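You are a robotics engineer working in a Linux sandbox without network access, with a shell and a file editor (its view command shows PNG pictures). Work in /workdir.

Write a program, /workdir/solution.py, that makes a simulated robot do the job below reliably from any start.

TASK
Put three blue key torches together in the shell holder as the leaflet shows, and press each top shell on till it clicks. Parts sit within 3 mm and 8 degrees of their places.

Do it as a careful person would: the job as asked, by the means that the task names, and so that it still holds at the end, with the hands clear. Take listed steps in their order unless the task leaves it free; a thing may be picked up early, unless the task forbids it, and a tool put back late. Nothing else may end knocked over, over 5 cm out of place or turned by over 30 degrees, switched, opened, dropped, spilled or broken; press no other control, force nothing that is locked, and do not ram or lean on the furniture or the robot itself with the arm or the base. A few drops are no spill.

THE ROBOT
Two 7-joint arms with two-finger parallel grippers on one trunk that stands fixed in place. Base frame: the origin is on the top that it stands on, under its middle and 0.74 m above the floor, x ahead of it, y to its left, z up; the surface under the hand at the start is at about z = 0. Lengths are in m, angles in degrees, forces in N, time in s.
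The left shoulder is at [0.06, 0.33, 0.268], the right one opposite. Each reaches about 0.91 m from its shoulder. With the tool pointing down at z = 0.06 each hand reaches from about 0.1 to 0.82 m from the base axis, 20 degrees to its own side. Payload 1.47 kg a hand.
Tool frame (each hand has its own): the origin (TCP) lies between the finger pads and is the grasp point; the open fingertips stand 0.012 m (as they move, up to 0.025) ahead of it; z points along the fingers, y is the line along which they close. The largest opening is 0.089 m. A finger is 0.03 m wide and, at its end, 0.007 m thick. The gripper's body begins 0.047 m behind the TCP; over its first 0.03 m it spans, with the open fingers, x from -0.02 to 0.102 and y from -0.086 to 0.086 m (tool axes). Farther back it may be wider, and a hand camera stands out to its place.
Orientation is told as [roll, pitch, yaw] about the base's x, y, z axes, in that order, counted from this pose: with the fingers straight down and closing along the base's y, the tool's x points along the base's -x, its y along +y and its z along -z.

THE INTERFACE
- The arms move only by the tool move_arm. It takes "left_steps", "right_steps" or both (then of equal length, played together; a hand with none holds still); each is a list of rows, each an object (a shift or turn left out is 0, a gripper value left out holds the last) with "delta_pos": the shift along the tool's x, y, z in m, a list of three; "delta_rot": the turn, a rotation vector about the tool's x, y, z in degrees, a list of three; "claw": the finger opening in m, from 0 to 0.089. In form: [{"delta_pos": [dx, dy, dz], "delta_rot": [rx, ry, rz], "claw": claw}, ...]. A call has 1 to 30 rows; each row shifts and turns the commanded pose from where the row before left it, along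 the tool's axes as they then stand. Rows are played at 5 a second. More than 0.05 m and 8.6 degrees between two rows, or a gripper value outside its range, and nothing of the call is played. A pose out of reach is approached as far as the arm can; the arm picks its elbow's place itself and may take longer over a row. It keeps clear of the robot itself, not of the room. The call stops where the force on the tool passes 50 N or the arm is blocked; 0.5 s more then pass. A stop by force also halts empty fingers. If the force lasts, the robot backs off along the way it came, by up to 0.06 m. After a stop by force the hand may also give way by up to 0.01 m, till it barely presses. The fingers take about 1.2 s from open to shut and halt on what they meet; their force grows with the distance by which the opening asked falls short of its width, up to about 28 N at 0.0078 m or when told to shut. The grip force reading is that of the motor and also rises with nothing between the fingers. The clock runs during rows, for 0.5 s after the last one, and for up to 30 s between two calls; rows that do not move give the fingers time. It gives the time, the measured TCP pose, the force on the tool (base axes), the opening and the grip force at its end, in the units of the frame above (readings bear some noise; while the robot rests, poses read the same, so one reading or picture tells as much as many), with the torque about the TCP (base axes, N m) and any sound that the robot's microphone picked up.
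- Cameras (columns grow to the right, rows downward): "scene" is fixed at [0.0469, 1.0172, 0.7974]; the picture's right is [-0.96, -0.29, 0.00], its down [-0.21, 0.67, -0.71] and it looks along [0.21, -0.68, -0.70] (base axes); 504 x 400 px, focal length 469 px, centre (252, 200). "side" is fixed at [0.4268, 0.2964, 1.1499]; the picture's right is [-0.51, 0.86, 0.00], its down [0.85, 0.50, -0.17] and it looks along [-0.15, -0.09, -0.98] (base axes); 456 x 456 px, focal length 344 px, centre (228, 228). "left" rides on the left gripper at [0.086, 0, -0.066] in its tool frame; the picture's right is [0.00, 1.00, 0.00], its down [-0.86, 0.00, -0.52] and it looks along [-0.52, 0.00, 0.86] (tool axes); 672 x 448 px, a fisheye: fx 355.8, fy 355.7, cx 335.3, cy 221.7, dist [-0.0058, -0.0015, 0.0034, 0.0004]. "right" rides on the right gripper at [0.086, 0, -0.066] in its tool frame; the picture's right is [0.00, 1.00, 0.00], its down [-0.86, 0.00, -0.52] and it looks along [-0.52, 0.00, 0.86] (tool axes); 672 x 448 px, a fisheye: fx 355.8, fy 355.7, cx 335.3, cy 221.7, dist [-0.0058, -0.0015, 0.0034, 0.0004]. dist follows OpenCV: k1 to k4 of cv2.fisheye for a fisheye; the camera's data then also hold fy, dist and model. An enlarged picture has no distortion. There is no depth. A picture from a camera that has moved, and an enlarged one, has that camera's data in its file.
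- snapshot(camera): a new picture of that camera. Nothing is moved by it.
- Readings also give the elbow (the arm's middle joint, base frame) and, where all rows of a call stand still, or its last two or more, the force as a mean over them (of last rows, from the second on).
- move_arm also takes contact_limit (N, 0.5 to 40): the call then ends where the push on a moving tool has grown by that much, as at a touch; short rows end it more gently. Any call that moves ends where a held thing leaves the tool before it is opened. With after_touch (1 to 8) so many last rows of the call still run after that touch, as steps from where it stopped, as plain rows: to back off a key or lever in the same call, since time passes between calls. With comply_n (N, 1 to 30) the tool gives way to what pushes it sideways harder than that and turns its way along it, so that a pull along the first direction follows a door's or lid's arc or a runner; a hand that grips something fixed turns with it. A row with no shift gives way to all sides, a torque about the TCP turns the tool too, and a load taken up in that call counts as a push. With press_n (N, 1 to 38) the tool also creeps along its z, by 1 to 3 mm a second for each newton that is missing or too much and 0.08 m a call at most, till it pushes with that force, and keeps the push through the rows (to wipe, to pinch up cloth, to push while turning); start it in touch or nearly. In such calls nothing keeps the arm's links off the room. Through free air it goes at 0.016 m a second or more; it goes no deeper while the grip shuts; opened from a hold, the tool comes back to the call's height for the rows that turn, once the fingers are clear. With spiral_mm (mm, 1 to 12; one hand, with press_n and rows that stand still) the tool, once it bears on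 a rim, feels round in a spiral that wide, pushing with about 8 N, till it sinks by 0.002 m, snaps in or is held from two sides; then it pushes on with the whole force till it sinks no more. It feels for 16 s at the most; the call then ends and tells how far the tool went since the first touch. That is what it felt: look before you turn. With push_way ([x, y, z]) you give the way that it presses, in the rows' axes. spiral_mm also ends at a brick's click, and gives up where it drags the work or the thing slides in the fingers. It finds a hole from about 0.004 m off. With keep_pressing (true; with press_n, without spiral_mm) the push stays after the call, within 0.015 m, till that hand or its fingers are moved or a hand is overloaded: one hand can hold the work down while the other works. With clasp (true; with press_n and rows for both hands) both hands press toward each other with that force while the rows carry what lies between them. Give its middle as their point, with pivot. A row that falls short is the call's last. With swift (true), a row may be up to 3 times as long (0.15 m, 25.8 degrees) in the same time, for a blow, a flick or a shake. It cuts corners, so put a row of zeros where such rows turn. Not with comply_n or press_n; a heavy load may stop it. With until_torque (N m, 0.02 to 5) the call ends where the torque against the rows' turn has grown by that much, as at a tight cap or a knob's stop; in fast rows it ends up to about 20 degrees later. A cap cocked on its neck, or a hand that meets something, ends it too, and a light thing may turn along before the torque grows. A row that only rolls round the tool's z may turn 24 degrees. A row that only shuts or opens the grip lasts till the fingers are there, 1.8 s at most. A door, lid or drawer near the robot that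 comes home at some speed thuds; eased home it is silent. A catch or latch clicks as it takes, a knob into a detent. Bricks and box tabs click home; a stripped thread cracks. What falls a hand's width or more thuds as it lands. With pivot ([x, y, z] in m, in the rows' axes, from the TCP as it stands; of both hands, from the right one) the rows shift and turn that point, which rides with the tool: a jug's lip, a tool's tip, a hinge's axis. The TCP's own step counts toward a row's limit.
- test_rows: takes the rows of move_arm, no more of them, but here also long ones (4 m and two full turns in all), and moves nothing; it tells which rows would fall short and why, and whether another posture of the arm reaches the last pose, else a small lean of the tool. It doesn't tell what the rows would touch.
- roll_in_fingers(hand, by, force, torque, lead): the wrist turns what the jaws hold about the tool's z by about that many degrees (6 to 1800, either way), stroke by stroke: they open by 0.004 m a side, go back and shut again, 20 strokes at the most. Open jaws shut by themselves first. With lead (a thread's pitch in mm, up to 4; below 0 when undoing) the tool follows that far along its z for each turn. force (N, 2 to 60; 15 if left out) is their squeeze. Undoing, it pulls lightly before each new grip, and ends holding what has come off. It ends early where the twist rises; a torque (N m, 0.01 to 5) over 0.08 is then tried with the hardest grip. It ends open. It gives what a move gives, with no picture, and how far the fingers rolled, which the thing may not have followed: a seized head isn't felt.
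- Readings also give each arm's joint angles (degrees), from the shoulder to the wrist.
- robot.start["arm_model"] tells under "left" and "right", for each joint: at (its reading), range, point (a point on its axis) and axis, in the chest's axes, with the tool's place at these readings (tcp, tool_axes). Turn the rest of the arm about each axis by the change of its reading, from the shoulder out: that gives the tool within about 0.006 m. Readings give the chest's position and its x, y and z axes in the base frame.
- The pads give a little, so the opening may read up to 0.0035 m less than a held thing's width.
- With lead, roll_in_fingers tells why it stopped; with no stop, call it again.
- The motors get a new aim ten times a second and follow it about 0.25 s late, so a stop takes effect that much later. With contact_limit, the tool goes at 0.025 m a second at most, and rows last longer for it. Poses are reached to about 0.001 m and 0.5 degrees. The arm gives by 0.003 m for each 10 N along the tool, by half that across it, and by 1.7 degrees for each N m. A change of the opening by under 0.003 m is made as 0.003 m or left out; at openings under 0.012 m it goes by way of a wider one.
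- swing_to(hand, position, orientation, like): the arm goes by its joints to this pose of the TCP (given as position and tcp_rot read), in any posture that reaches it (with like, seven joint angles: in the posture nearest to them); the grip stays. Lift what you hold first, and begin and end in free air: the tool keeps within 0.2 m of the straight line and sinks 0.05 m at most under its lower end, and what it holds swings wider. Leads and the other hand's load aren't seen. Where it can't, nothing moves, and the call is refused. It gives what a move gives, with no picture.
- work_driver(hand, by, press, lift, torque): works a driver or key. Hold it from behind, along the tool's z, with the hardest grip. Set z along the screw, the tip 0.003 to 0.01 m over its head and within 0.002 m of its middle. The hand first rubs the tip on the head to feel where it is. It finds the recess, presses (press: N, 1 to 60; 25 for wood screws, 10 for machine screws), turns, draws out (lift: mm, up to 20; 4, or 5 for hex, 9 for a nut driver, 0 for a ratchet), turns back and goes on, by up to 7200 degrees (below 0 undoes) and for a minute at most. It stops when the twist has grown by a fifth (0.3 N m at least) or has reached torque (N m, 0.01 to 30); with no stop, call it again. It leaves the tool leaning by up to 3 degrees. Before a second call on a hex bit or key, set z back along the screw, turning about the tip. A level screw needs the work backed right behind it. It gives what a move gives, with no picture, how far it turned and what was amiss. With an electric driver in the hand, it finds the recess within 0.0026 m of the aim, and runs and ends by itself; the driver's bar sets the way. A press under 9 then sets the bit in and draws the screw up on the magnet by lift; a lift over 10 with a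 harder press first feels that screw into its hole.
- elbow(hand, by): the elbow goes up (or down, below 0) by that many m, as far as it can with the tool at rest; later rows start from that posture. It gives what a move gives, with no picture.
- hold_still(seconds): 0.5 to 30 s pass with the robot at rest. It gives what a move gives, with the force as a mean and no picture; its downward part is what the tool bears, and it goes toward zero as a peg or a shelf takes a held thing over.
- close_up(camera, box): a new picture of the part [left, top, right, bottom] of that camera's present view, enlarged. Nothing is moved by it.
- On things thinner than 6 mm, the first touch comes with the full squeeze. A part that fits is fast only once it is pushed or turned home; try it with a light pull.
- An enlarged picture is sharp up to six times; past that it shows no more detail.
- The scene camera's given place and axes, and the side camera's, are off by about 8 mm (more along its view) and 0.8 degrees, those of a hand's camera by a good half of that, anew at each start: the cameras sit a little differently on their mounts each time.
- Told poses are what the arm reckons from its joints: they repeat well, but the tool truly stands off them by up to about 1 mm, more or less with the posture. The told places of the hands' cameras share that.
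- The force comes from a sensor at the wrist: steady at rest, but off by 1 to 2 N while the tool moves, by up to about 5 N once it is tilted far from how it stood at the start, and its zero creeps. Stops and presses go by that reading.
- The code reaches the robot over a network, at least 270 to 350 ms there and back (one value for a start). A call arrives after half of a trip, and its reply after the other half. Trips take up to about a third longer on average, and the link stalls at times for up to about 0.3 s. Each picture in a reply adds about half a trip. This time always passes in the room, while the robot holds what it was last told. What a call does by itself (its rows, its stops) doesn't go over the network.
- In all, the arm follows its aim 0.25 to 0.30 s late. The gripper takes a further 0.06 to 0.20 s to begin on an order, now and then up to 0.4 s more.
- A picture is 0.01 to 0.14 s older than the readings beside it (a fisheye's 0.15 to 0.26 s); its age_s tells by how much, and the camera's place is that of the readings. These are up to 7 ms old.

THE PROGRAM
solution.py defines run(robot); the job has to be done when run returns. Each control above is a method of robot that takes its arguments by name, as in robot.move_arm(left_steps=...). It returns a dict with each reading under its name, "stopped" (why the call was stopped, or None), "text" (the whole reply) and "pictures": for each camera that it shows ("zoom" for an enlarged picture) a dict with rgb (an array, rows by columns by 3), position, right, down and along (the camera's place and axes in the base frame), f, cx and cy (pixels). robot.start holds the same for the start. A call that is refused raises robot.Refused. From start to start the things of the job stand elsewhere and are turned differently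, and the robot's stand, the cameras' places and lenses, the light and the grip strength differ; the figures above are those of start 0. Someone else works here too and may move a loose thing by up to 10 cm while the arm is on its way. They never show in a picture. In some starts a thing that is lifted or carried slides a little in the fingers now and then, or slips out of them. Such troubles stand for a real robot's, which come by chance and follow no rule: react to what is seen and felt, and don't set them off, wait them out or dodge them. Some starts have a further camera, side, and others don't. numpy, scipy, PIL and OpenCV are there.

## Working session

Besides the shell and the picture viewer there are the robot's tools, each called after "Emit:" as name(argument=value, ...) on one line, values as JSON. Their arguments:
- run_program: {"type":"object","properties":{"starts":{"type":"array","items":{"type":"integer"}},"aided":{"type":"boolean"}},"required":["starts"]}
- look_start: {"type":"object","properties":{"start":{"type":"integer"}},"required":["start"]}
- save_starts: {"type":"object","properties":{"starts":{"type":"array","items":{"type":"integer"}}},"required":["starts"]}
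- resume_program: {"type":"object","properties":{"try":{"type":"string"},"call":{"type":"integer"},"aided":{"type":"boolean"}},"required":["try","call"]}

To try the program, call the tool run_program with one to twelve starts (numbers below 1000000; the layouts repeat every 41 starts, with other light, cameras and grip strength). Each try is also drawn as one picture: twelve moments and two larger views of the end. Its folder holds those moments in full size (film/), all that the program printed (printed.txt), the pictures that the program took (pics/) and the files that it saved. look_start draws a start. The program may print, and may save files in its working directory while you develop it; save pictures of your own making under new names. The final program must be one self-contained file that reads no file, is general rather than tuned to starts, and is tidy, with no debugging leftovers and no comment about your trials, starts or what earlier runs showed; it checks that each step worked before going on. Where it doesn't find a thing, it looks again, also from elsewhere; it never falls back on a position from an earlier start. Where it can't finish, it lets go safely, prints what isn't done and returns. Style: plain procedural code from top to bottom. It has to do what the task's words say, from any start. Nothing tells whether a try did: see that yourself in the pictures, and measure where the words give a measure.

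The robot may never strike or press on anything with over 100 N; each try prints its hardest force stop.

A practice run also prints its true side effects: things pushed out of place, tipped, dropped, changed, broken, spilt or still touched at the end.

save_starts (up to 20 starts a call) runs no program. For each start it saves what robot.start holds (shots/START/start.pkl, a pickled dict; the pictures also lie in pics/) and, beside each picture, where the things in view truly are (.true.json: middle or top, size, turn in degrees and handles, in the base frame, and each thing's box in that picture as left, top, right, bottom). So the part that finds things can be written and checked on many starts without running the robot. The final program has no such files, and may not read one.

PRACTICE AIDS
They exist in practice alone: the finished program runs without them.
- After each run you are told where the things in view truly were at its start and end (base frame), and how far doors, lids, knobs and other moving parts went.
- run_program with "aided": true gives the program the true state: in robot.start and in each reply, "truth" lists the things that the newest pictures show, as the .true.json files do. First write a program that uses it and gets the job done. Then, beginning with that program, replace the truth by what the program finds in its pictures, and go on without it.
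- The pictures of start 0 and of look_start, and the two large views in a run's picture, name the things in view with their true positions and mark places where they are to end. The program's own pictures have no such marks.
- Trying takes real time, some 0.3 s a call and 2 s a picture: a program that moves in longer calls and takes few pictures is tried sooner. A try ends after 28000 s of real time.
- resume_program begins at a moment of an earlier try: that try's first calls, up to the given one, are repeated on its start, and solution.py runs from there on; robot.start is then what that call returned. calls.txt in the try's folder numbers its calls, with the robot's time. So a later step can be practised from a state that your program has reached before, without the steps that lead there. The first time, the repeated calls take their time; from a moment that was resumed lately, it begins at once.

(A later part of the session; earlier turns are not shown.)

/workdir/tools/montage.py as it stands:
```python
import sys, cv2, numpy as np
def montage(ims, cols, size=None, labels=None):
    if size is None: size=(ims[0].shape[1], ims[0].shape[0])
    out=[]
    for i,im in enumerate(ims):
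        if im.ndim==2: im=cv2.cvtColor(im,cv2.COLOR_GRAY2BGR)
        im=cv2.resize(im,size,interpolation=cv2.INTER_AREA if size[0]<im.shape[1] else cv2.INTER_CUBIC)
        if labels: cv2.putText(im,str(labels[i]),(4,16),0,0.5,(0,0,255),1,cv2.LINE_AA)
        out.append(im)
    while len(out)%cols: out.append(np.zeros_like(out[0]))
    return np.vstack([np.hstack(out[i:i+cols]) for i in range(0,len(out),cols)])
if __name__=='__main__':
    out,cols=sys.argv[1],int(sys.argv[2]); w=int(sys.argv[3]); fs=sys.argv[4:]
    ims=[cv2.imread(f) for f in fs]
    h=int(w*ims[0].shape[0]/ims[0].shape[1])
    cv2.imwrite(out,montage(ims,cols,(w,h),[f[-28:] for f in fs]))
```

```bash
cd /workdir; cat src/60* src/80* dev/first.py dev/log.py
```

```text
# ------------------------------------------------------------------ choosing a grip

# Where the fingertips' middle is on a part, the tool's yaws, and the part's width there. With these
# grips the fingers keep clear of the torch as the part is put in; the first yaw gives the better view.
SEAT_GRIPS = {
    'bottom shell': (-13, 3.3, 7, (0, 180), 44.4),
    'cell module': (-6, -1.85, 10.5, (0, 180), 13.9),
    'reflector': (9, 0, -1.3, (0, 180), 27.8),
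    'button': (-14, 0.05, 2.0, (180, 0), 11.9),
    'swivel ring': (-8.2, 0, -4, (0, 180), 29.8),
    'top shell': (-13, 3.3, RIM + 0.3, (0, 180), 44.4),
}
# Grips that only serve to lay a part down anew: a point between the pads, the part's axis along which
# they close, its width there and a price.
OTHER_GRIPS = {
    'bottom shell': [((-13, 3.3, 11), 1, 44.4, 0), ((33, 0, 11), 1, 32.7, 1)],
    'cell module': [((-4, -1.85, 9), 1, 13.9, 0), ((0.1, 2, 9), 0, 38, 0.5), ((-4, -1, 8.9), 2, 17.85, 0)],
    'reflector': [((9, 0, 0), 1, 27.8, 0), ((0, 0, 0), 0, 21.7, 1)],
    'button': [((0, 0.05, 3.8), 1, 11.9, 0), ((0, -1.1, 3.8), 0, 13.1, 1), ((0, 0, 3.8), 2, 7.55, 0)],
    'swivel ring': [((-8.2, 0, 0), 1, 29.8, 0)],
    'top shell': [((-13, 3.3, 21), 1, 44.4, 0), ((33, 0, 21), 1, 32.7, 1)],
}
# Upright with the middle of the pads or an end of them, or leaning with their lower corner: lean, offset, price.
STANCES = [(0, 0, 0), (0, 10, 0.7), (0, -10, 0.7)] + [(lean * sign, -11 * sign, lean / 20)
                                                      for lean in (12, 24, 36, 48, 58) for sign in (1, -1)]


def seat_grips(kind):
    """The ring lies aslant on the table, so it has a grip that leans as much."""
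    x, y, z, yaws, width = SEAT_GRIPS[kind]
    return [dict(pose=shift(x, y, z) @ turn(y=lean) @ hand_pose(0, 0, tip_ahead(width), yaw), width=width, span=width,
                 play=2.2, price=0.8 * (kind == 'button' and yaw != yaws[0]) + lean / 20)
            for yaw in yaws for lean in (0, 6)[:1 + (kind == 'swivel ring')]]


def quarter_turns(kind, pose):
    """How far a part at this pose is tipped from its usual way of lying."""
    usual = KINDS[kind]['downs'][0]
    return np.degrees(np.arccos(np.clip(-pose[2, :3] @ usual / norm(usual), -1, 1))) / 90


def lowest(tool, gap):
    """The height of the fingertips, or that of the hand's body less a margin."""
    points = hand_points(gap)
    return (apply(tool, points)[:, 2] - 6 * (points[:, 2] < -20)).min()


def release_for(kind, grip, width):
    """The tool's pose that puts down a part in this grip as low and as near to its usual lie as can be, and its lie."""
    options = []
    for down in KINDS[kind]['downs']:
        rest = lying(kind, down)
        for tilt in (0, 10, -10, 20, -20) + (40, -40, 60, -60) * kind.endswith('shell'):
            tool = grounded(kind, turn(*tilt * (rest @ grip)[:3, 1]) @ rest) @ grip
            drop = max(0.3 - lowest(tool, width), 0)
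            options.append(dict(release=raised(tool, drop), rest=rest,
                                price=5 * quarter_turns(kind, rest) + abs(tilt) / 15 + drop / 3))
    return min(options, key=lambda option: option['price'])


def span_of(kind, pose, tool, width):
    """How wide the fingers must be to come down on both sides of a part at this pose."""
    part, fingers = apply(pose, KINDS[kind]['model']['cloud']), apply(tool, hand_points(width))
    along = np.cross(tool[:3, 1], [0, 0, 1])
    reach = fingers[fingers[:, 2] < max(part[:, 2].max(), fingers[:, 2].min()) + 3] @ along
    between = part[(part @ along > reach.min() - 2) & (part @ along < reach.max() + 2)]
    return np.max(2 * np.abs((between - tool[:3, 3]) @ tool[:3, 1]), initial=width)


def other_grips(kind, pose, skews=(0,)):
    """Grips for a part that lies at this pose, each with the way to put it down again.

    A grip that begins askew turns the part as the fingers close.
    """
    grips, floor = [], apply(pose, KINDS[kind]['model']['points'])[:, 2].min()
    for twin in KINDS[kind]['twins'][:1 if quarter_turns(kind, pose) < 0.2 else None]:
        for point, axis, width, price in OTHER_GRIPS[kind]:
            across, middle = (pose @ twin)[:3, axis], apply(pose @ twin, point)
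            frame = turn(z=np.degrees(np.arctan2(-across[0], across[1])))
            frame = shift(*middle) @ frame @ turn(x=np.degrees(np.arcsin(np.clip(across[2], -1, 1))))
            for half, (lean, offset, extra) in product((0, 180) * bool(abs(across[2]) < 0.72), STANCES):
                tips = frame @ shift(z=-2 - 4 * np.cos(np.radians(lean))) @ turn(z=half) @ turn(y=lean) @ shift(offset)
                square = tips @ DOWN @ shift(z=-tip_ahead(width))
                sunk = max(floor + 0.3 - lowest(square, width), 0)
                way = release_for(kind, inverse(pose @ twin) @ raised(square, sunk), width)
                for skew in skews * bool(sunk < 7):
                    tool = shift(*middle) @ turn(z=skew) @ shift(*-middle) @ raised(square, sunk)
                    grips.append(dict(way, pose=inverse(pose) @ tool, width=width, span=span_of(kind, pose, tool, width),
                                      play=5 - sunk, price=way['price'] + price + extra + 4 * abs(across[2]) + abs(skew) / 15))
    return sorted((grip for grip in grips if grip['span'] < WIDEST - 12), key=lambda grip: grip['price'])


def obstacles(world, but):
    """Points all over the holder, the tray and every part but this one."""
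    clouds = [apply(thing['pose'], KINDS[thing['kind']]['model']['cloud']) for thing in world['things'] if thing is not but]
    return np.vstack(clouds + [apply(world['holder'], HOLDER_BODY)] + [apply(tray, TRAY) for tray in world['trays']])


def around(points, place):
    """Those of the points that a hand at this place could meet."""
    return points[norm(points[:, :2] - place[:2]) < 150]


def posture_price(world, arm, tool, gap):
    """How awkward this pose of the tool is for the arm; infinite where it can't take it."""
    above = drawn_back(tool, 50)
    if not (in_reach(arm, tool, 3) and in_reach(arm, above, 3)):
        return np.inf
    sight = np.linspace((above @ arm['eye'])[:3, 3], tool[:3, 3], 12)
    room = room_left(world, np.vstack([sight] + [apply(drawn_back(tool, z), hand_points(gap)) for z in (0, 17, 34, 50)]))
    failures = sum(max(gap_between(at_height(pose, tool[2, 3]), tool)) < 10 for pose in arm['failed'])
    price = max(0, 20 - room) / 5 + (not in_reach(arm, tool, 12)) + 0.5 * arm['parked'] + 4 * failures
    return np.inf if room < 4 or failures > 1 else price


def ways_to_take(world, thing, grips):
    """The arms, grips and openings with which the part can be taken as it lies, the cheapest first."""
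    near = around(obstacles(world, thing), thing['pose'][:3, 3])
    ways = []
    for grip in grips:
        tool = thing['pose'] @ grip['pose']
        sunk = max(points_of(thing)[:, 2].min() + 0.3 - lowest(tool, grip['width']), 0)
        arms = [arm for arm in world['arms'] if in_reach(arm, tool) and sunk <= max(grip['play'], 0.1)]
        options = [(np.inf, 0, 0)]
        for lift, slack in product((0, 2, 4), (12, 6, 3)):
            extra = lift + 12 / slack - 1
            if arms and lift <= max(grip['play'], 0) and extra < min(options)[0]:
                room = clearance(near, raised(tool, sunk + lift), grip['width'], grip['span'] + slack)
                options += [(extra + max(4 - room, 0) / 2 + 4 * (room < 1), lift, slack)] * bool(room > -1)
        price, lift, slack = min(options)
        pose, gap = raised(tool, sunk + lift), grip['span'] + slack
        ways += [dict(grip, arm=arm, gap=gap, pose=inverse(thing['pose']) @ pose,
                      price=grip['price'] + price + posture_price(world, arm, pose, gap)) for arm in arms if price < np.inf]
    return sorted((way for way in ways if way['price'] < np.inf), key=lambda way: way['price'])


def direct_way(world, thing, seat):
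    """The best way to take the part so that the same grip serves at its seat, or None."""
    grips = seat_grips(thing['kind']) if quarter_turns(thing['kind'], thing['pose']) < 0.2 else []
    ways = [dict(way, price=way['price'] + posture_price(world, way['arm'], seat @ way['pose'], way['gap']))
            for way in ways_to_take(world, thing, grips)]
    return min((way for way in ways if way['price'] < 6), key=lambda way: way['price'], default=None)


def stop_for(world, thing, way, seats):
    """A free place to lay the part that is held in this way, from where it can go on towards the seats; or None."""
    kind, tipped = thing['kind'], quarter_turns(thing['kind'], way['rest'])
    spots = np.stack(np.meshgrid(np.arange(130, 500, 20.0), np.arange(-300, 700, 20.0), [0]), -1).reshape(-1, 1, 3)
    others = dict(world, things=[other for other in world['things'] if other is not thing])
    cloud = obstacles(world, thing)
    room = np.minimum(KDTree(cloud[:, :2]).query(spots[:, 0, :2])[0], room_left(world, spots) - 70)
    spots = spots[room > size_of(KINDS[kind]['model']) + 20, 0]
    spots = spots[np.argsort(sum(norm(spots - pose[:3, 3]) for pose in [thing['pose']] + seats))]
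    righting = [grip for grip in other_grips(kind, way['rest']) if quarter_turns(kind, grip['rest']) < tipped - 0.3
                ][:6] if tipped > 0.2 else []
    for spot, yaw in product(spots[::3], (0, 45, -45, 90, -90, 135, -135, 180)):
        place = shift(*spot) @ turn(z=yaw_of(world['holder']) + yaw)
        tool, laid = place @ way['release'], dict(kind=kind, pose=place @ way['rest'])
        if (posture_price(world, way['arm'], tool, way['gap']) < 1
                and clearance(around(cloud, spot), tool, way['width'], way['gap']) > 3):
            onward = [next(iter(ways_to_take(others, laid, righting)), None) if righting else direct_way(others, laid, seat)
                      for seat in seats]
            if all(step and step['price'] < (righting[0]['price'] if righting else 0) + 1.6 for step in onward):
                return place
    return None


# ------------------------------------------------------------------ the job


def next_move(world, kind, nests):
    """The loose part of this kind that is easiest to bring to one of these nests, the way and the nest; or None.

    Where no grip serves at both ends, the way has a stop on the table.
    """
    loose = [thing for thing in world['things'] if thing['kind'] == kind and 'nest' not in thing]
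    seats = {nest: nest_pose(world, nest) @ KINDS[kind]['seat'] for nest in nests}
    moves = []
    for thing in loose:
        ways = [(direct_way(world, thing, seat), nest) for nest, seat in seats.items()]
        ways = [(way, nest) for way, nest in ways if way]
        moves += [(way['price'] + len(ways) + 3 * thing.get('tries', 0), thing, way, nest) for way, nest in ways]
    if moves:
        return min(moves, key=lambda move: move[0])[1:]
    for skews in ((0,), (20, -20, 40, -40)):
        relays = [(way['price'] + 3 * thing.get('tries', 0), thing, way) for thing in loose
                  for way in ways_to_take(world, thing, other_grips(kind, thing['pose'], skews))[:8]]
        for (_, thing, way), nest in product(sorted(relays, key=lambda relay: relay[0]), nests):
            if stop_for(world, thing, way, [seats[nest]]) is not None:
                return thing, way, nest
    return None


def nests_lacking(world, kind):
    """The nests that hold all the parts before this kind, and not this one."""
    before = list(KINDS)[:list(KINDS).index(kind)]
    held = [parts_in(world, nest) for nest in range(3)]
    return [nest for nest in range(3) if kind not in held[nest] and all(other in held[nest] for other in before)]


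def advance(world, kind):
    """Bring one part of this kind nearer to its seat. Returns whether there was anything to try."""
    choice = next_move(world, kind, nests_lacking(world, kind))
    if choice is None:
        trace('NO WAY', kind)
        return False
    thing, way, nest = choice
    trace(kind, 'to', nest, way['arm']['hand'], 'price', way['price'], 'relay' * ('release' in way))
    thing['tries'] = thing.get('tries', 0) + 1
    if take(world, thing, way):
        if 'release' in way:
            lay_down(world, thing, way, nest_pose(world, nest) @ KINDS[kind]['seat'])
            thing['tries'] -= 1
        else:
            put_in(world, thing, way, nest)
    if 'nest' in thing:
        if kind == 'top shell':
            press_shut(world, way['arm'], nest)
        inspect(world, way['arm'], nest)
    save_world(world)
    return True


def assemble(world):
    moves_left = dict.fromkeys(KINDS, 14)
    while True:
        kind = next((kind for kind in KINDS if moves_left[kind] and nests_lacking(world, kind)), None)
        if kind is None:
            break
        moves_left[kind] = moves_left[kind] - 1 if advance(world, kind) else 0
    for arm in world['arms']:
        park(world, arm)
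    for nest in range(3):
        parts = parts_in(world, nest)
        missing = [kind for kind in KINDS if kind not in parts]
        if missing:
            print('Not done: torch %d lacks its %s.' % (nest + 1, ', '.join(missing)))
        elif not parts['top shell'].get('clicked'):
            print('Not done: the top shell of torch %d has not clicked.' % (nest + 1))

def run(robot):
    if 'RESUME_CALL' in globals():
        world = resumed(robot)
    else:
        world = take_stock(Counted(robot))
        save_world(world)
    counts = [count_of(world, k) for k in KINDS]
    if counts != [3] * 6: print(counts)
    assemble(world)

import pickle, time, base64
np.set_printoptions(suppress=True, linewidth=200, precision=2)
LOG = open('log.txt', 'w')
SHOTS = []
CALLS = [0]
def trace(*a):
    LOG.write(' '.join(str(round(float(x), 2)) if isinstance(x, (float, np.floating)) else str(x).replace('np.float64', '') for x in a) + '\n'); LOG.flush()
log = trace
_view_from = view_from
def view_from(arm, picture):
    view = _view_from(arm, picture)
    SHOTS.append(dict(hand=arm['hand'], pose=arm['pose'], eye=arm['eye'], gap=arm['gap'], f=picture['f'], position=np.array(picture['position'])))
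    pickle.dump(SHOTS, open('meta.pkl', 'wb'))
    LOG.write('[%d] ' % (len(SHOTS) - 1))
    return view
class Counted:
    def __init__(self, robot): self.robot = robot; self.start = robot.start; self.Refused = robot.Refused
    def __getattr__(self, name):
        def call(**k):
            CALLS[0] += 1
            return getattr(self.robot, name)(**k)
        return call
def save_world(world, name=None):
    strip = lambda a: {k: v for k, v in a.items() if k != 'robot'}
    pickle.dump(dict(world, arms=[strip(a) for a in world['arms']]), open(name or 'world_%d.pkl' % CALLS[0], 'wb'))
    if not name: trace('=== saved at call', CALLS[0], 'cpu', time.process_time())
def resumed(robot):
    CALLS[0] = RESUME_CALL
    world = pickle.loads(base64.b64decode(RESUME_WORLD))
    robot = Counted(robot)
    for arm in world['arms']: arm['robot'] = robot
    return world
```

```bash
cd /workdir; cat src/70*; cat tools/odd.sh tools/brief.sh tools/show.sh tools/ed.py tools/plan.py
```

```text
# ------------------------------------------------------------------ taking a part


def lower(arm, goal, heights, step=1.5):
    """Go down to the goal by way of these heights over it, till something is met. Returns the height left."""
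    for height in heights:
        if arm['pose'][2, 3] > goal[2, 3] + height and move(arm, [drawn_back(goal, height)], step, contact_limit=3):
            break
    trace('    lower', heights[-1], arm['pose'][:3, 3] - goal[:3, 3], six_of(inverse(goal) @ arm['pose'])[3:], arm['force'], arm['gap'])
    return arm['pose'][2, 3] - goal[2, 3]


def rise(arm):
    move(arm, [raised(arm['aim'], 5), clear_above(arm, arm['aim'], arm['gap'])], 12)


def holds(way):
    return way['width'] - 4.5 < way['arm']['gap'] < way['span'] + 2.5


def let_go(way, slack=5):
    arm = way['arm']
    set_fingers(arm, max(way['span'], arm['gap']) + slack)
    trace('  opened', arm['gap'], arm['force'])
    arm['load'] = arm['load'][:0]
    rise(arm)


def look_again(world, arm, thing):
    """Measure a loose part from close by. Returns how far it lies from where it was thought to be, or None."""
    model = KINDS[thing['kind']]['model']
    view = close_view(arm, points_of(thing), 12)
    results = locate(model, view, thing['pose'], 4, 5, ON_MAT, 1) + locate(model, view, thing['pose'], 12, 180, ON_MAT, 2)
    pose, found = max(results, key=lambda result: result[1] + 0.05 * (result is results[0]))
    trace('  look', thing['kind'], arm['hand'], six_of(pose), 'moved', six_of(inverse(thing['pose']) @ pose), [round(float(f), 2) for p, f in results])
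    if found < 0.42:
        return None
    off = max(gap_between(thing['pose'], pose))
    thing['pose'] = pose
    return off


def take(world, thing, way):
    """Look at the part again, grip it and lift it. Returns whether the hand holds it."""
    arm, tool = way['arm'], thing['pose'] @ way['pose']
    if not travel(world, arm, clear_above(arm, tool, way['gap']), min(way['gap'] + 20, WIDEST)):
        arm['failed'] += [tool, tool]
        return False
    off = look_again(world, arm, thing)
    if off is None:
        arm['failed'].append(tool)
        find_again(world, arm, thing)
    if off is None or off > 5:
        return False
    tool = thing['pose'] @ way['pose']
    move(arm, [drawn_back(tool, 30)], claw=way['gap'])
    left = lower(arm, tool, (14, 5), 4)
    if lowest(tool, way['width']) < 3.5 and left < 6.5:
        # So near the mat, its height is felt.
        over = lowest(tool, arm['gap']) - points_of(thing)[:, 2].min()
        left = lower(arm, tool, (-9,), 2) + over
        move(arm, [raised(tool, left)])
    elif left < 6.5:
        left = lower(arm, tool, (0,), 2.5)
    arrived = left < 3.5 and norm((arm['pose'] - tool)[:2, 3]) < 2.5
    if arrived:
        set_fingers(arm, max(way['width'] - 8, 0))
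    trace('  gripped', left, arm['gap'], arm['force'], arm['pose'][:3, 3] - tool[:3, 3])
    if not (arrived and holds(way)):
        trace('  GRIP FAILED')
        arm['failed'].append(tool)
        let_go(way, way['gap'] - max(way['span'], arm['gap']))
        return False
    way.update(taken=arm['pose'], held=inverse(arm['pose']) @ thing['pose'])
    arm['load'] = apply(way['held'], KINDS[thing['kind']]['model']['points'])
    thing.pop('in', None)
    rise(arm)
    return still_held(world, thing, way)


def still_held(world, thing, way):
    """Whether the part is still between the fingers; if it isn't, it is looked for."""
    arm = way['arm']
    thing['pose'] = arm['pose'] @ way['held']
    if holds(way):
        return True
    trace('  LOST', thing['kind'], six_of(thing['pose']), arm['gap'], arm['text'][:200].split('\n')[0], arm['text'][-60:].split('\n')[-1])
    let_go(way)
    find_again(world, arm, thing)
    return False


def measure_held(thing, way):
    """See how the part lies in the fingers now. Returns whether it was seen.

    Along the line of sight, a small part's place is hardly told by the picture.
    """
    arm, model = way['arm'], KINDS[thing['kind']]['model']
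    thing['pose'] = arm['pose'] @ way['held']
    views = [close_view(arm, points_of(thing), 8)]
    tips = shift(apply(way['held'], middle_of(model))[0], 0, tip_ahead(way['width']) - 4)
    x, _, z = (tips - arm['eye'])[:3, 3]
    axes = arm['pose'] @ tips @ turn(y=np.degrees(np.arctan2(x, z)))
    for slides, tilts in (((0, 2, -2, 4, -4), (0,)), ((0, 2.5, -2.5, 5, -5, 8, -8), (0, 12, -12, 24, -24))):
        guesses = [axes @ shift(x) @ turn(y=tilt) @ inverse(axes) @ thing['pose'] for x in slides for tilt in tilts]
        pose, found = best_fit(model, views, guesses, (3, 1, size_of(model) ** 2 / 500, 2, 8, 2), axes)
        trace('  held', six_of(inverse(thing['pose']) @ pose), found, 'gap', arm['gap'])
        if found > 0.56:
            break
    if found > 0.4:
        thing['pose'], way['held'] = pose, inverse(arm['pose']) @ pose
    return found > 0.4


def lay_down(world, thing, way, seat):
    """Put the held part on a free place of the table, or else back where it was taken."""
    arm = way['arm']
    for seats in ([seat], [seat], [], [], None):
        stop = None if seats is None else stop_for(world, thing, way, seats)
        if stop is None and seats is not None:
            continue
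        tool = way['taken'] if stop is None else stop @ way['release']
        if travel(world, arm, clear_above(arm, tool, arm['gap']), step=25):
            if not move(arm, [drawn_back(tool, 30)], 12) and lower(arm, tool, (12,), 4) < 14:
                lower(arm, tool, (-6,), 2)
        if not still_held(world, thing, way):
            return
        if stop is None or gap_between(arm['pose'], tool)[0] < 10:
            trace('  laid', thing['kind'], six_of(thing['pose']))
            if stop is not None:
                thing['pose'] = stop @ way['rest']
            let_go(way)
            return
        trace('  STOP FAILED')
        arm['failed'] += [tool, tool]
        rise(arm)


# ------------------------------------------------------------------ putting a part in

IN_NEST = (2, 2, 1.5, 0.4, 0.4, 1.5)
# For each kind of part: how far over its seat it meets the first thing that could stop it, how low in
# the torch the fingertips can go, how far it may drop into its seat, and how far it may sit off the pads' place.
SEATING = {
    'bottom shell': (9, 1, 3, 6), 'cell module': (6, RIM, 3, 4), 'reflector': (8, RIM, 4.5, 5),
    'button': (4, RIM, 3.3, 1.5), 'swivel ring': (4, 2, 0, 6), 'top shell': (4, RIM - 3, 0, 6)}
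# Where to aim beside the seat, along and across the part, in one try after another.
NUDGES = [(0, 0), (0, 0.5), (0, -0.5), (0, 0), (-0.7, 0), (0.7, 0)]


def parts_in(world, nest):
    return {thing['kind']: thing for thing in world['things'] if thing.get('nest') == nest}


def vantage(world, thing, way, seat, points):
    """A pose near the seat, with the tool turned as for it, from which the camera sees these points."""
    arm = way['arm']
    above = clear_above(arm, seat @ way['pose'], arm['gap'])
    choices = []
    for x in (0, -20, -40, -60):
        for y in (0, 35, -35, 70, -70):
            tool = above @ shift(x, y)
            if in_reach(arm, tool, 3) and room_left(world, apply(tool, np.vstack([hand_points(60), arm['load']]))) > 6:
                view = screened(dict(outlook(arm, tool), **arm['lens']), [dict(thing, pose=tool @ way['held'])])
                choices.append((share_in_sight(view, points) - np.hypot(x, y) / 400, tool))
    return max(choices, key=lambda choice: choice[0], default=(0, above))[1]


def measure_nest(world, view, nest):
    """The pose of the torch in this nest: that of its bottom shell, or of the outline printed for it; or None."""
    parts = parts_in(world, nest)
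    shell = parts.pop('bottom shell', None)
    model, pose = (KINDS['bottom shell']['model'], shell['pose']) if shell else (NEST, nest_pose(world, nest))
    guesses = [pose @ shift(x, y) for x, y in ((0, 0), (2, 0), (-2, 0), (0, 1.6), (0, -1.6))]
    seen, found = best_fit(model, [screened(view, parts.values())], guesses, IN_NEST)
    trace('  nest', nest, six_of(inverse(nest_pose(world, nest)) @ seen), found)
    if found < 0.4:
        return None
    if shell:
        shell['pose'] = seen
    return seen


def height_to_spare(thing, way):
    """How far over its seat the part will be when the fingertips meet the torch; None if the grip has gone astray."""
    kind, grip = thing['kind'], inverse(way['held'])
    _, floor, drop, leeway = SEATING[kind]
    spare = max(floor - apply(KINDS[kind]['seat'] @ grip, hand_points(way['width']))[:, 2].min(), 0)
    slide = (apply(grip, [0, 0, 25]) - apply(way['pose'], [0, 0, 25]))[0]
    trace('  grip off', spare, slide, gap_between(grip, way['pose'])[1])
    return spare if spare <= drop and -6 < slide < leeway and gap_between(grip, way['pose'])[1] < 16 else None


def put_in(world, thing, way, nest):
    """Lower the held part into its seat and let go. If it won't go in, it is laid on the table."""
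    arm, kind = way['arm'], thing['kind']
    torch = nest_pose(world, nest)
    outline = apply(torch, NEST['points'])
    for nudge in NUDGES:
        arrived = travel(world, arm, vantage(world, thing, way, torch @ KINDS[kind]['seat'], outline), step=25)
        if not still_held(world, thing, way):
            return
        if not arrived:
            arm['failed'].append(torch @ KINDS[kind]['seat'] @ way['pose'])
            break
        spare = height_to_spare(thing, way) if measure_held(thing, way) else None
        seen = measure_nest(world, screened(close_view(arm, outline, 8), [thing]), nest)
        if spare is None or seen is None:
            break
        seat = seen @ KINDS[kind]['seat']
        tool, entry = seat @ shift(*nudge) @ inverse(way['held']), SEATING[kind][0]
        move(arm, [at_height(tool, arm['pose'][2, 3]), raised(tool, entry + 14)], 15)
        if not still_held(world, thing, way):
            return
        left = lower(arm, tool, (entry + 8, entry + 4.5, entry + 1.5), 3)
        if left < entry + 3:
            left = lower(arm, tool, (-3,))
        trace('  left', kind, left, 'spare', spare, 'nudge', nudge)
        if left < spare + (2.9 if kind == 'top shell' else 1.6) or not holds(way):
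            if kind == 'top shell' and holds(way):
                thing['clicked'] = push(arm, 12)
            thing.update(pose=seat, nest=nest)
            let_go(way, 2.4 if kind == 'button' else 5)
            return
        trace('  STUCK')
        rise(arm)
    trace('  GIVING UP THIS GRIP')
    way.update(release_for(kind, inverse(way['held']), way['width']))
    lay_down(world, thing, way, torch @ KINDS[kind]['seat'])


def push(arm, force):
    """Press down with this force from where the tool touches. Returns whether that clicked."""
    start = arm['pose']
    play(arm, [{}] * 10, press_n=force, comply_n=2)
    arm['aim'] = arm['pose']
    trace('  pressed', force, six_of(inverse(start) @ arm['pose']), arm['force'], arm['text'].split('\n')[-1][:12])
    return any(sound in line for line in arm['text'].splitlines() if line.startswith('heard') for sound in ('snap', 'click'))


def press_shut(world, arm, nest):
    """Press the top shell on with the shut fingertips."""
    top = parts_in(world, nest)['top shell']
    yaw = 180 * round((yaw_of(arm['pose'] @ DOWN) - yaw_of(top['pose'])) / 180)
    for x, force in ((-6, 32), (-6, 38), (-24, 38), (24, 38)):
        tool = top['pose'] @ hand_pose(x, 0, 2 * RIM + tip_ahead(0), yaw)
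        travel(world, arm, clear_above(arm, raised(tool, 8), 0), 0)
        move(arm, [raised(tool, 9)])
        lower(arm, tool, (-4,))
        top['clicked'] = push(arm, force) or top.get('clicked')
        rise(arm)
        if top['clicked']:
            return


def sits(thing, torch, views):
    """Measure a part of the torch. Returns whether it was seen, and whether it is in its place."""
    part = KINDS[thing['kind']]
    seat = torch @ part['seat']
    pose, found = best_fit(part['model'], views, [raised(seat, z) for z in (0, 3, 6)], (2, 2, 2, 4, 4, 4))
    distance, angle = gap_between(seat, pose)
    good = found > 0.42 and distance < 2.6 and angle < 6
    trace('  check', thing['kind'], six_of(inverse(seat) @ pose), found, '' if good else 'BAD')
    thing['pose'] = pose if found > 0.42 else seat
    return found > 0.42, good


def inspect(world, arm, nest):
    """Look whether the parts of this torch sit in their places; those that don't count as loose again."""
    parts = parts_in(world, nest)
    closed = 'top shell' in parts
    doubted = [parts['top shell']] if closed else list(parts.values())
    twist, torch = polar(arm, arm['pose'])[3], parts['bottom shell']['pose']
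    for again in (0, 1, 2):
        target = np.mean([points_of(thing).mean(0) for thing in doubted], 0)
        travel(world, arm, lookout(world, arm, target, 165, twist + again * (60 if twist < 180 else -60), 10 * again), WIDEST)
        view = close_view(arm, np.vstack([points_of(thing) for thing in parts.values()]), 6)
        if not closed:
            measure_nest(world, view, nest)
            torch = parts['bottom shell']['pose']
        results = []
        for thing in doubted:
            near = close_view(arm, points_of(thing), 10) if again else view
            others = [other for other in parts.values() if other is not thing]
            base = nest_pose(world, nest) if thing['kind'] == 'bottom shell' else torch
            results.append((thing, *sits(thing, base, [screened(near, others)])))
        doubted = [thing for thing, _, good in results if not good]
        if not doubted:
            return
    for thing, seen, good in results:
        if not good and not thing.get('clicked'):
            trace('  MISPLACED', thing['kind'], seen)
            thing['in'] = thing.pop('nest')
#!/bin/bash
# odd.sh run_prefix : unusual lines of each log
for d in /workdir/runs/$1_start*; do echo "== $(basename $d) $(cat $d/printed.txt | head -5 | cut -c1-200 | tr '\n' ' ')"; grep -n "STUCK\|FAILED\|LOST\|BAD\|MISPL\|NO WAY\|GIVING\|SHORT\|SEARCH\|hunt\|REFUSED" $d/log.txt | sed 's/  */ /g; s/\[ /[/g' | cut -c1-150 | head -${2:-14}; done
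#!/bin/bash
# brief.sh run_dir : the log after stock-taking, shortened
sed -n '/=== saved/,$p' /workdir/runs/$1/log.txt | grep -v "lower\|opened\|=== saved" | sed 's/  */ /g; s/\[ /[/g' | cut -c1-170
show () 
{ 
    sed -n "$2p" runs/$1/log.txt | sed 's/  */ /g; s/\[ /[/g' | cut -c1-${3:-200}
}
def sub(p, a, b, n=1):
    p='/workdir/'+p; s=open(p).read(); assert a in s, (p, a); open(p,'w').write(s.replace(a,b) if n==0 else s.replace(a,b,n))
def between(p, a, b, new):
    p='/workdir/'+p; s=open(p).read(); i=s.index(a); j=s.index(b,i+1) if b else len(s); open(p,'w').write(s[:i]+new+s[j:])
exec(open('/workdir/tools/vis.py').read())
import time
def trace(*a): pass
np.set_printoptions(suppress=True,precision=1,linewidth=200)
def first_world(run,s):
    fs=glob.glob(f'/workdir/runs/{run}_start{s}/world_*.pkl')
    return pickle.load(open(min(fs,key=lambda f:int(f.split('_')[-1][:-4])),'rb'))
def simulate(w):
    notes=[]
    for kind in KINDS:
        for n in range(9):
            nests=nests_lacking(w,kind)
            if not nests: break
            t=time.time(); c=next_move(w,kind,nests); t=time.time()-t
            if c is None:
                notes.append('NOWAY %s %s nests %s'%(kind,[(x['pose'][:2,3].round().tolist(),round(yaw_of(x['pose']))) for x in w['things'] if x['kind']==kind and 'nest' not in x],nests))
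                for x,nest in zip([x for x in w['things'] if x['kind']==kind and 'nest' not in x],nests): x.update(nest=nest,pose=nest_pose(w,nest)@KINDS[kind]['seat'])
                break
            thing,way,nest=c
            for a in w['arms']: a['parked']=a is not way['arm']
            if 'release' in way:
                notes.append('%s:%s%d/%.1f'%(thing['kind'][:3],way['arm']['hand'][0],norm(polar(way['arm'],thing['pose']@way['pose'])[4:]),way['price'])+('<%.0f>'%(way['span']-way['width']) if way['span']>way['width']+2 else '')+(' %.0fs'%t if t>5 else ''))
                thing['pose']=stop_for(w,thing,way,[nest_pose(w,nest)@KINDS[kind]['seat']])@way['rest']
            else:
                if way['price']>3: notes.append('(%s %.1f)'%(kind[:3],way['price']))
                thing.update(nest=nest,pose=nest_pose(w,nest)@KINDS[kind]['seat'])
    return notes
if __name__=='__main__':
    for run,s in [('020',s) for s in range(2,7)]+[('025',s) for s in range(7,19)]:
        if len(sys.argv)>1 and s%2!=int(sys.argv[1]): continue
        print(s,' '.join(simulate(first_world(run,s))),flush=True)
```

```bash
cd /workdir; grep -H -B3 -A6 "LOST" runs/02[0-9]_start*/log.txt | sed 's/  */ /g; s/\[ /[/g; s/^runs\///; s/\/log.txt//' | cut -c1-220 | head -60; cat tools/see.py; cat tools/vis.py
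```

```text
020_start2- lower 0 [0.14 -0.48 0.07] [-0. -0.03 0.15] [-0.1 0.4 0.5] 26.0
020_start2- gripped 0.07 14.0 17.8 [0. 0.36 0.48] [0.24 -0.38 0.17]
020_start2- FELL SHORT left [350.39 366.09 84.86 179.8 0.06 -0.04] 198.51 55.27 stopped in row 8 (left hand): the held thing left the tool; the commanded pose is now the measured one
020_start2: LOST cell module [252.06 543.65 48.84 -0.22 0.2 55.45] 6.4 time: 428.4 ng left the tool; the commanded pose is now the measured one
020_start2- opened 18.5 [0.15 0.45 0.16]
020_start2-[66] [67] [68] [69] [70] [71] [72] [73] identify pale [230.75 566.59] [('cell', (0.31)), ('cell', (0.28)), ('cell', (0.12)), ('refl', (0.17)), ('refl', (0.17)), ('refl', (0.16))]
020_start2-[74] identify pale [214.81 584.04] [('cell', (0.35)), ('cell', (0.3)), ('cell', (0.16)), ('refl', (0.17)), ('refl', (0.16)), ('refl', (0.16))]
020_start2-[75] [76] [77] identify pale [212.59 564.63] [('cell', (0.32)), ('cell', (0.24)), ('cell', (0.24)), ('refl', (0.21)), ('refl', (0.15)), ('refl', (0.13))]
020_start2-[78] [79] identify pale [505.66 -446.99] [('cell', (0.4)), ('cell', (0.31)), ('cell', (0.27)), ('refl', (0.33)), ('refl', (0.33)), ('refl', (0.33))]
020_start2-[80] [81] identify pale [312.48 -274.49] [('cell', (0.25)), ('cell', (0.13)), ('cell', (0.1)), ('refl', (0.24)), ('refl', (0.13)), ('refl', (0.11))]
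--
020_start2- lower -9 [-0.58 -0.2 -1.75] [0.01 -0.08 0.19] [0.7 1.2 0.7] 56.4
020_start2- gripped 0.33 43.6 18.7 [0.7 0.98 1.31] [0.52 -0.6 1.15]
020_start2- FELL SHORT left [371.13 303.74 74.47 179.8 0.06 -0.04] 149.36 94.44 stopped in row 14 (left hand): the held thing left the tool; the commanded pose is now the measured one
020_start2: LOST top shell [432.14 156.21 33.41 0.47 -0.32 -94.71] 36.0 time: 1052.9 ng left the tool; the commanded pose is now the measured one
020_start2- opened 49.1 [0.69 1. -0.01]
020_start2-[143] [144] identify blue [418.86 131.62] [('bott', (0.13)), ('bott', (0.07)), ('bott', (0.06)), ('top ', (0.91)), ('top ', (0.16)), ('top ', (0.15))]
020_start2- found top shell [416.16 131.12 -15.31 -0.18 -0.23 -104.93] -104.93 0.91
020_start2-=== saved at call 503 cpu 187.76
020_start2-top shell to 1 left price 0.0 
020_start2-[145] look top shell left [416.38 130.41 -15.21 0.59 -0.37 -105.05] moved [0.63 0.4 0.11 0.5 0.45 -0.12] [0.8, 0.8, 0.11]
--
020_start6- lower 0 [0.01 0.09 -0.23] [-0.19 -0.01 -0.16] [-0.2 0.3 -0.5] 56.0
020_start6- gripped -0.23 44.0 21.7 [-0.37 0.11 -0.46] [0.01 -0.01 -0.03]
020_start6- FELL SHORT left [431.19 93.36 79.62 0.25 -179.96 0.16] 374.06 52.16 stopped in row 11 (left hand): the held thing left the tool; the commanded pose is now the measured one
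020_start6: LOST bottom shell [440.51 455.07 49.54 -0.17 0.09 -52.06] 36.8 time: 285.0 ng left the tool; the commanded pose is now the measured one
020_start6- opened 48.8 [-0.18 -0.01 -0.39]
020_start6-[54] [55] identify blue [429.52 501.06] [('bott', (0.72)), ('bott', (0.15)), ('bott', (0.11)), ('top ', (0.42)), ('top ', (0.18)), ('top ', (0.14))]
020_start6- found bottom shell [428.07 499.07 0.66 -0.53 -0.07 -90.7 ] -90.7 0.72
020_start6-=== saved at call 120 cpu 56.58
020_start6-bottom shell to 0 left price 0.0 
020_start6-[56] look bottom shell left [428.29 500.17 -0.14 -0.2 -0.27 -90.75] moved [-1.11 0.21 -0.79 0.34 0.08 -0.05] [0.69, 0.69, 0.13]
exec(open('/workdir/tools/vis.py').read())
run,s=sys.argv[1],int(sys.argv[2]); ks=[int(k) for k in sys.argv[3:]]
ims=[np.ascontiguousarray(runview(run,s,k)['rgb'][:,:,::-1]) for k in ks]
tile(ims,min(len(ks),3),400,labels=[str(k) for k in ks])
for k in ks: print(k,six_of(runview(run,s,k)['tool']@DOWN).round(0))
import sys,glob,pickle
sys.path.insert(0,'/workdir/tools')
from montage import montage
for f in sorted(glob.glob('/workdir/src/[0-8]*.py')): exec(compile(open(f).read(),f,'exec'))
def load(run): return pickle.load(open(glob.glob(f'/workdir/runs/{run}*/shots.pkl')[0],'rb'))
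def oldview(s):
    he=np.load(f"/workdir/tools/he0_{s['hand']}.npy")[:6]
    A=np.stack([s['right'],s['down'],s['along']],1); U,_,V=np.linalg.svd(A); T=np.eye(4); T[:3,:3]=U@V; T[:3,3]=np.array(s['position'])*1000
    img=cv2.GaussianBlur(s['rgb'].astype(np.float32),(0,0),1.0)
    return dict(f=s['f'],centre=np.array([s['cx'],s['cy']])-0.5,told=T,pose=T@pose_from(he),image=img,rgb=s['rgb'],faint=2.5,screens=np.zeros((0,3,3)))
def draw(view,items,scale=1.0,crop=True,flip=True):
    im=cv2.resize(np.ascontiguousarray(view['rgb'][:,:,::-1]),None,fx=scale,fy=scale,interpolation=cv2.INTER_CUBIC); allp=[]
    for k,(model,T) in enumerate(items):
        pts,n=edge_samples(model,T,view,2000)
        uv=(pixels(view,apply(T,pts))+0.5)*scale-0.5; allp.append(uv)
        for u in uv: cv2.circle(im,(int(u[0]*16),int(u[1]*16)),10,[(0,0,255),(0,255,255),(255,0,255)][k%3],-1,cv2.LINE_AA,4)
    allp=np.vstack(allp)
    if crop and len(allp):
        lo=np.maximum(allp.min(0)-15,0).astype(int); hi=(allp.max(0)+15).astype(int); im=im[lo[1]:hi[1],lo[0]:hi[0]]
    return np.ascontiguousarray(im[::-1,::-1]) if flip else im
def tile(ims,cols,w,h=None,labels=None,out='/workdir/v/m.png'):
    h=h or w; o=[]
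    for im in ims:
        k=min(w/im.shape[1],h/im.shape[0]); r=cv2.resize(im,(max(1,int(im.shape[1]*k)),max(1,int(im.shape[0]*k))),interpolation=cv2.INTER_AREA if k<1 else cv2.INTER_CUBIC)
        z=np.zeros((h,w,3),np.uint8); z[:r.shape[0],:r.shape[1]]=r; o.append(z)
    cv2.imwrite(out,montage(o,cols,(w,h),labels))
def shapefit(build,p0,psig,views,T0,spreads=(1.2,0.7,0.4,-1,0.3,0.2,0.15,0.12),count=2500,vsig=(0.5,0.5,0.4,0.1,0.1,0.15),gsig=(2,2,.3,.3,.3,2)):
    """fit shape parameters together with one common and one per-view pose"""
    p0=np.array(p0,float); p=p0.copy(); g=np.zeros(6); x=np.zeros((len(views),6)); nv=len(views)
    free=False
    for spread in spreads:
        if spread<0: free=True; continue
        m=build(p); dm=[build(p+d)['points'] for d in 0.01*np.eye(len(p))]
        J=[];PL=[];SU=[]
        for i,v in enumerate(views):
            pl=lambda g,xi: inverse(v['pose'])@T0@pose_from(g)@pose_from(xi)
            T=pl(g,x[i]); pts,n=edge_samples(m,T,v,count)
            a,b=m['points'][m['edges'][:,0]],m['points'][m['edges'][:,1]]; ab=b-a
            ks=[];ts=[]
            for q in pts:
                t=np.clip(((q-a)*ab).sum(1)/((ab*ab).sum(1)+1e-12),0,1); k=norm(a+ab*t[:,None]-q).argmin(); ks.append(k); ts.append(t[k])
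            ks=np.array(ks); ts=np.array(ts)[:,None]; at=lambda P:P[m['edges'][ks,0]]*(1-ts)+P[m['edges'][ks,1]]*ts
            seen=apply(T,pts); grain=np.median(seen[:,2])/v['f']; sp=pixels(v,seen)
            off=lambda T,P:((pixels(v,apply(T,P))-sp)*n).sum(1)*grain
            places,sure=edge_offers(v,sp,n,int(2.5*spread/grain)+2)
            j=np.zeros((len(pts),len(p)+6+6*nv))
            for k in range(len(p)): j[:,k]=off(T,at(dm[k]))/0.01
            for k,d in enumerate(0.01*np.eye(6)): j[:,len(p)+k]=off(pl(g+d,x[i]),pts)/0.01; j[:,len(p)+6+6*i+k]=off(pl(g,x[i]+d),pts)/0.01
            J.append(j);PL.append(places*grain);SU.append(sure)
        J=np.vstack(J);PL=np.vstack(PL);SU=np.vstack(SU)
        z0=np.r_[p-p0,g,x.ravel()]; z=z0.copy(); lee=np.r_[(psig if free else 1e-4)*np.ones(len(p)),gsig,np.tile(vsig,nv)]
        for width in np.geomspace(spread,max(0.45*spread,0.08),10):
            mi=PL-(J@(z-z0))[:,None]; vo=SU*np.exp(-.5*(mi/width)**2); found=vo.max(1).mean(); vo/=vo.sum(1,keepdims=True)+0.25
            tr=0.3/(0.03+0.5*width)**2
            z+=np.linalg.solve(tr*(J.T*vo.sum(1))@J+np.diag(1/lee**2),tr*J.T@(vo*mi).sum(1)-z/lee**2)
        p=p0+z[:len(p)]; g=z[len(p):len(p)+6]; x=z[len(p)+6:].reshape(nv,6)
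    print('found',round(found,3),'g',np.round(g,2)); print(np.round(x,2))
    return p,[inverse(v['pose'])@T0@pose_from(g)@pose_from(x[i]) for i,v in enumerate(views)]
np.set_printoptions(suppress=True,linewidth=160)
def rect(view,T,F,ext,res=0.04,grid=2):
    """picture of the plane z=0 of frame F (in the model's frame); T is the model in the camera's frame"""
    us=np.arange(ext[0],ext[1],res); vs=np.arange(ext[3],ext[2],-res); U,W=np.meshgrid(us,vs)
    uv=pixels(view,apply(T@F,np.stack([U,W,0*U],-1))).astype(np.float32)
    im=cv2.remap(np.ascontiguousarray(view['rgb'][:,:,::-1]),uv,None,cv2.INTER_CUBIC); o=im.copy()
    for u in range(int(np.ceil(ext[0]/grid))*grid,int(ext[1])+1,grid):
        x=int(round((u-ext[0])/res)); cv2.line(o,(x,0),(x,len(vs)),(0,255,255),1); cv2.putText(im,str(u),(x+2,12),0,0.45,(0,0,255),1,cv2.LINE_AA)
    for v in range(int(np.ceil(ext[2]/grid))*grid,int(ext[3])+1,grid):
        y=int(round((ext[3]-v)/res)); cv2.line(o,(0,y),(len(us),y),(0,255,255),1); cv2.putText(im,str(v),(2,y-2),0,0.45,(0,0,255),1,cv2.LINE_AA)
    return cv2.addWeighted(im,0.8,o,0.2,0)
import json,os,re
def picview(f,gap=88.9):
    p=json.load(open(f[:-4]+'.json')); p['rgb']=cv2.imread(f)[:,:,::-1]
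    M=shift(86.3,0,-65.9)@turn(-24.4,-24.4,87.6)
    v=view_from(dict(pose=camera_pose(p)@inverse(M),eye=M,gap=gap),p); v['rgb']=p['rgb']; return v
def runpics(run,start,pat='*'): return sorted(glob.glob(f'/workdir/runs/{run}_start{start}/pics/{pat}.png'))
def truth(n):
    d={}
    for f in glob.glob(f'/workdir/shots/{n}/pics/*.true.json'):
        j=json.load(open(f))
        for t in (j if isinstance(j,list) else j.get('things',j)): d[(t['name'],tuple(t['centre']))]=t
    return list(d.values())
def trace(*a): print(*a)
np.set_printoptions(precision=2)
def runview(run,start,k,eye=None):
    d=f'/workdir/runs/{run}_start{start}'; m=pickle.load(open(d+'/meta.pkl','rb'))[k]
    fs=[f for f in sorted(glob.glob(d+'/pics/*.png'),key=lambda f:int(os.path.basename(f).split('_')[0])) if not os.path.basename(f).startswith('000_')]
    f=fs[k+len(fs)-len(pickle.load(open(d+'/meta.pkl','rb')))]
    p=json.load(open(f[:-4]+'.json')); p['rgb']=cv2.imread(f)[:,:,::-1]; assert abs(p['f']-m['f'])<0.2
    v=view_from(dict(m,eye=m['eye'] if eye is None else eye),p); v['rgb']=p['rgb']; return v
def runworld(run,start): return pickle.load(open(f'/workdir/runs/{run}_start{start}/world.pkl','rb'))
```

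```bash
cd /workdir; grep -n "check swivel\|check top\|sight" runs/026_start3/log.txt | sed 's/  */ /g' | cut -c1-100 | head -20; ls runs/026_start3 | head -20; cat runs/026_start3/printed.txt | head
```

```text
3:[3] sight right 180 [383.82 262.54 4.41 -0.16 0.24 -0.5 ] 0.83
4:[4] sight right 250 [392.32 265.9 8.91 -0.14 -0.2 -0.49] 0.81
5:[5] sight right 290 [392. 272.15 4.03 -0.09 -0.28 -0.52] 0.85
6:[6] sight right 180 [384.21 261.52 7.98 -0.32 -0.17 -0.57] 0.83
7:[7] sight right 110 [376.14 266.85 8.13 -0.11 0.14 -0.58] 0.84
8:[8] sight right 70 [379.25 272.91 5.98 0.53 0.07 -0.44] 0.84
12:[10] sight left 180 [389.15 269.77 5.8 -0.38 0.01 -0.21] 0.79
13:[11] sight left 250 [383.24 272.96 3.62 -0.17 -0.54 0.09] 0.83
15:[12] sight left 290 [383.22 274.71 6.09 0.26 -0.56 -0.26] 0.82
16:[13] sight left 180 [387.14 270.25 3.19 -0.56 0.13 0.1 ] 0.81
17:[14] sight left 110 [386.36 268.01 4.56 -0.42 0.47 0.04] 0.83
18:[15] sight left 70 [382.86 265.46 6.07 0.18 0.53 -0.36] 0.79
374: check swivel ring [ 0.32 0.31 0.2 0.47 -2.83 -0.52] 0.54 
393: check swivel ring [-1.86 0.37 -1.8 -0.01 2.41 -0.15] 0.43 BAD
399:[112] check swivel ring [-0.2 0.91 -1.36 0.59 0.86 -0.04] 0.81 
417: check swivel ring [ 0.15 -0.22 -0.09 0.25 4.69 -0.21] 0.45 
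436:[120] check top shell [-1.7 0.42 1.2 -0.29 -0.14 -0.68] 0.77 
454:[124] check top shell [-1.37 1.13 0.79 -0.27 -0.11 -0.86] 0.74 
486:[130] check top shell [-1.76 -0.24 0.05 0.06 -0.04 -0.91] 0.76 
calls.txt
film
film.png
log.txt
meta.pkl
pics
printed.txt
solution.py
world_100.pkl
world_114.pkl
world_134.pkl
world_149.pkl
world_169.pkl
world_189.pkl
world_227.pkl
world_242.pkl
world_262.pkl
world_276.pkl
world_296.pkl
world_312.pkl
```

```bash
cd /workdir; sed -n 412,418p runs/026_start3/log.txt | cut -c1-100; python tools/see.py 026 3 10 111 116 120 14 1
```

```text
  opened 34.7 [ 0.32 -0.11  0.39]
[116]   nest 2 [ 0.43 -0.8  -0.04 -0.24  0.02  0.23] 0.72
  check reflector [-1.   -0.   -1.52 -0.95 -0.38 -0.03] 0.72 
  check button [ 0.   -0.57 -0.19  0.66 -0.08 -1.59] 0.6 
  check bottom shell [ 0.43 -0.8  -0.04 -0.23  0.03  0.23] 0.72 
  check swivel ring [ 0.15 -0.22 -0.09  0.25  4.69 -0.21] 0.45 
  check cell module [-0.89  0.21 -1.1  -0.15  0.06  0.7 ] 0.75 
10 [346. 278. 227. -46.   3. 164.]
111 [321. 281.  93. -11.   6. 121.]
116 [380. 356.  94.  -0.  -1. 179.]
120 [ 381.  194.  104.    0.    0. -178.]
14 [391. 335. 114.  -0.   0. 114.]
1 [388. 273. 330. -45.   4. 164.]
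```

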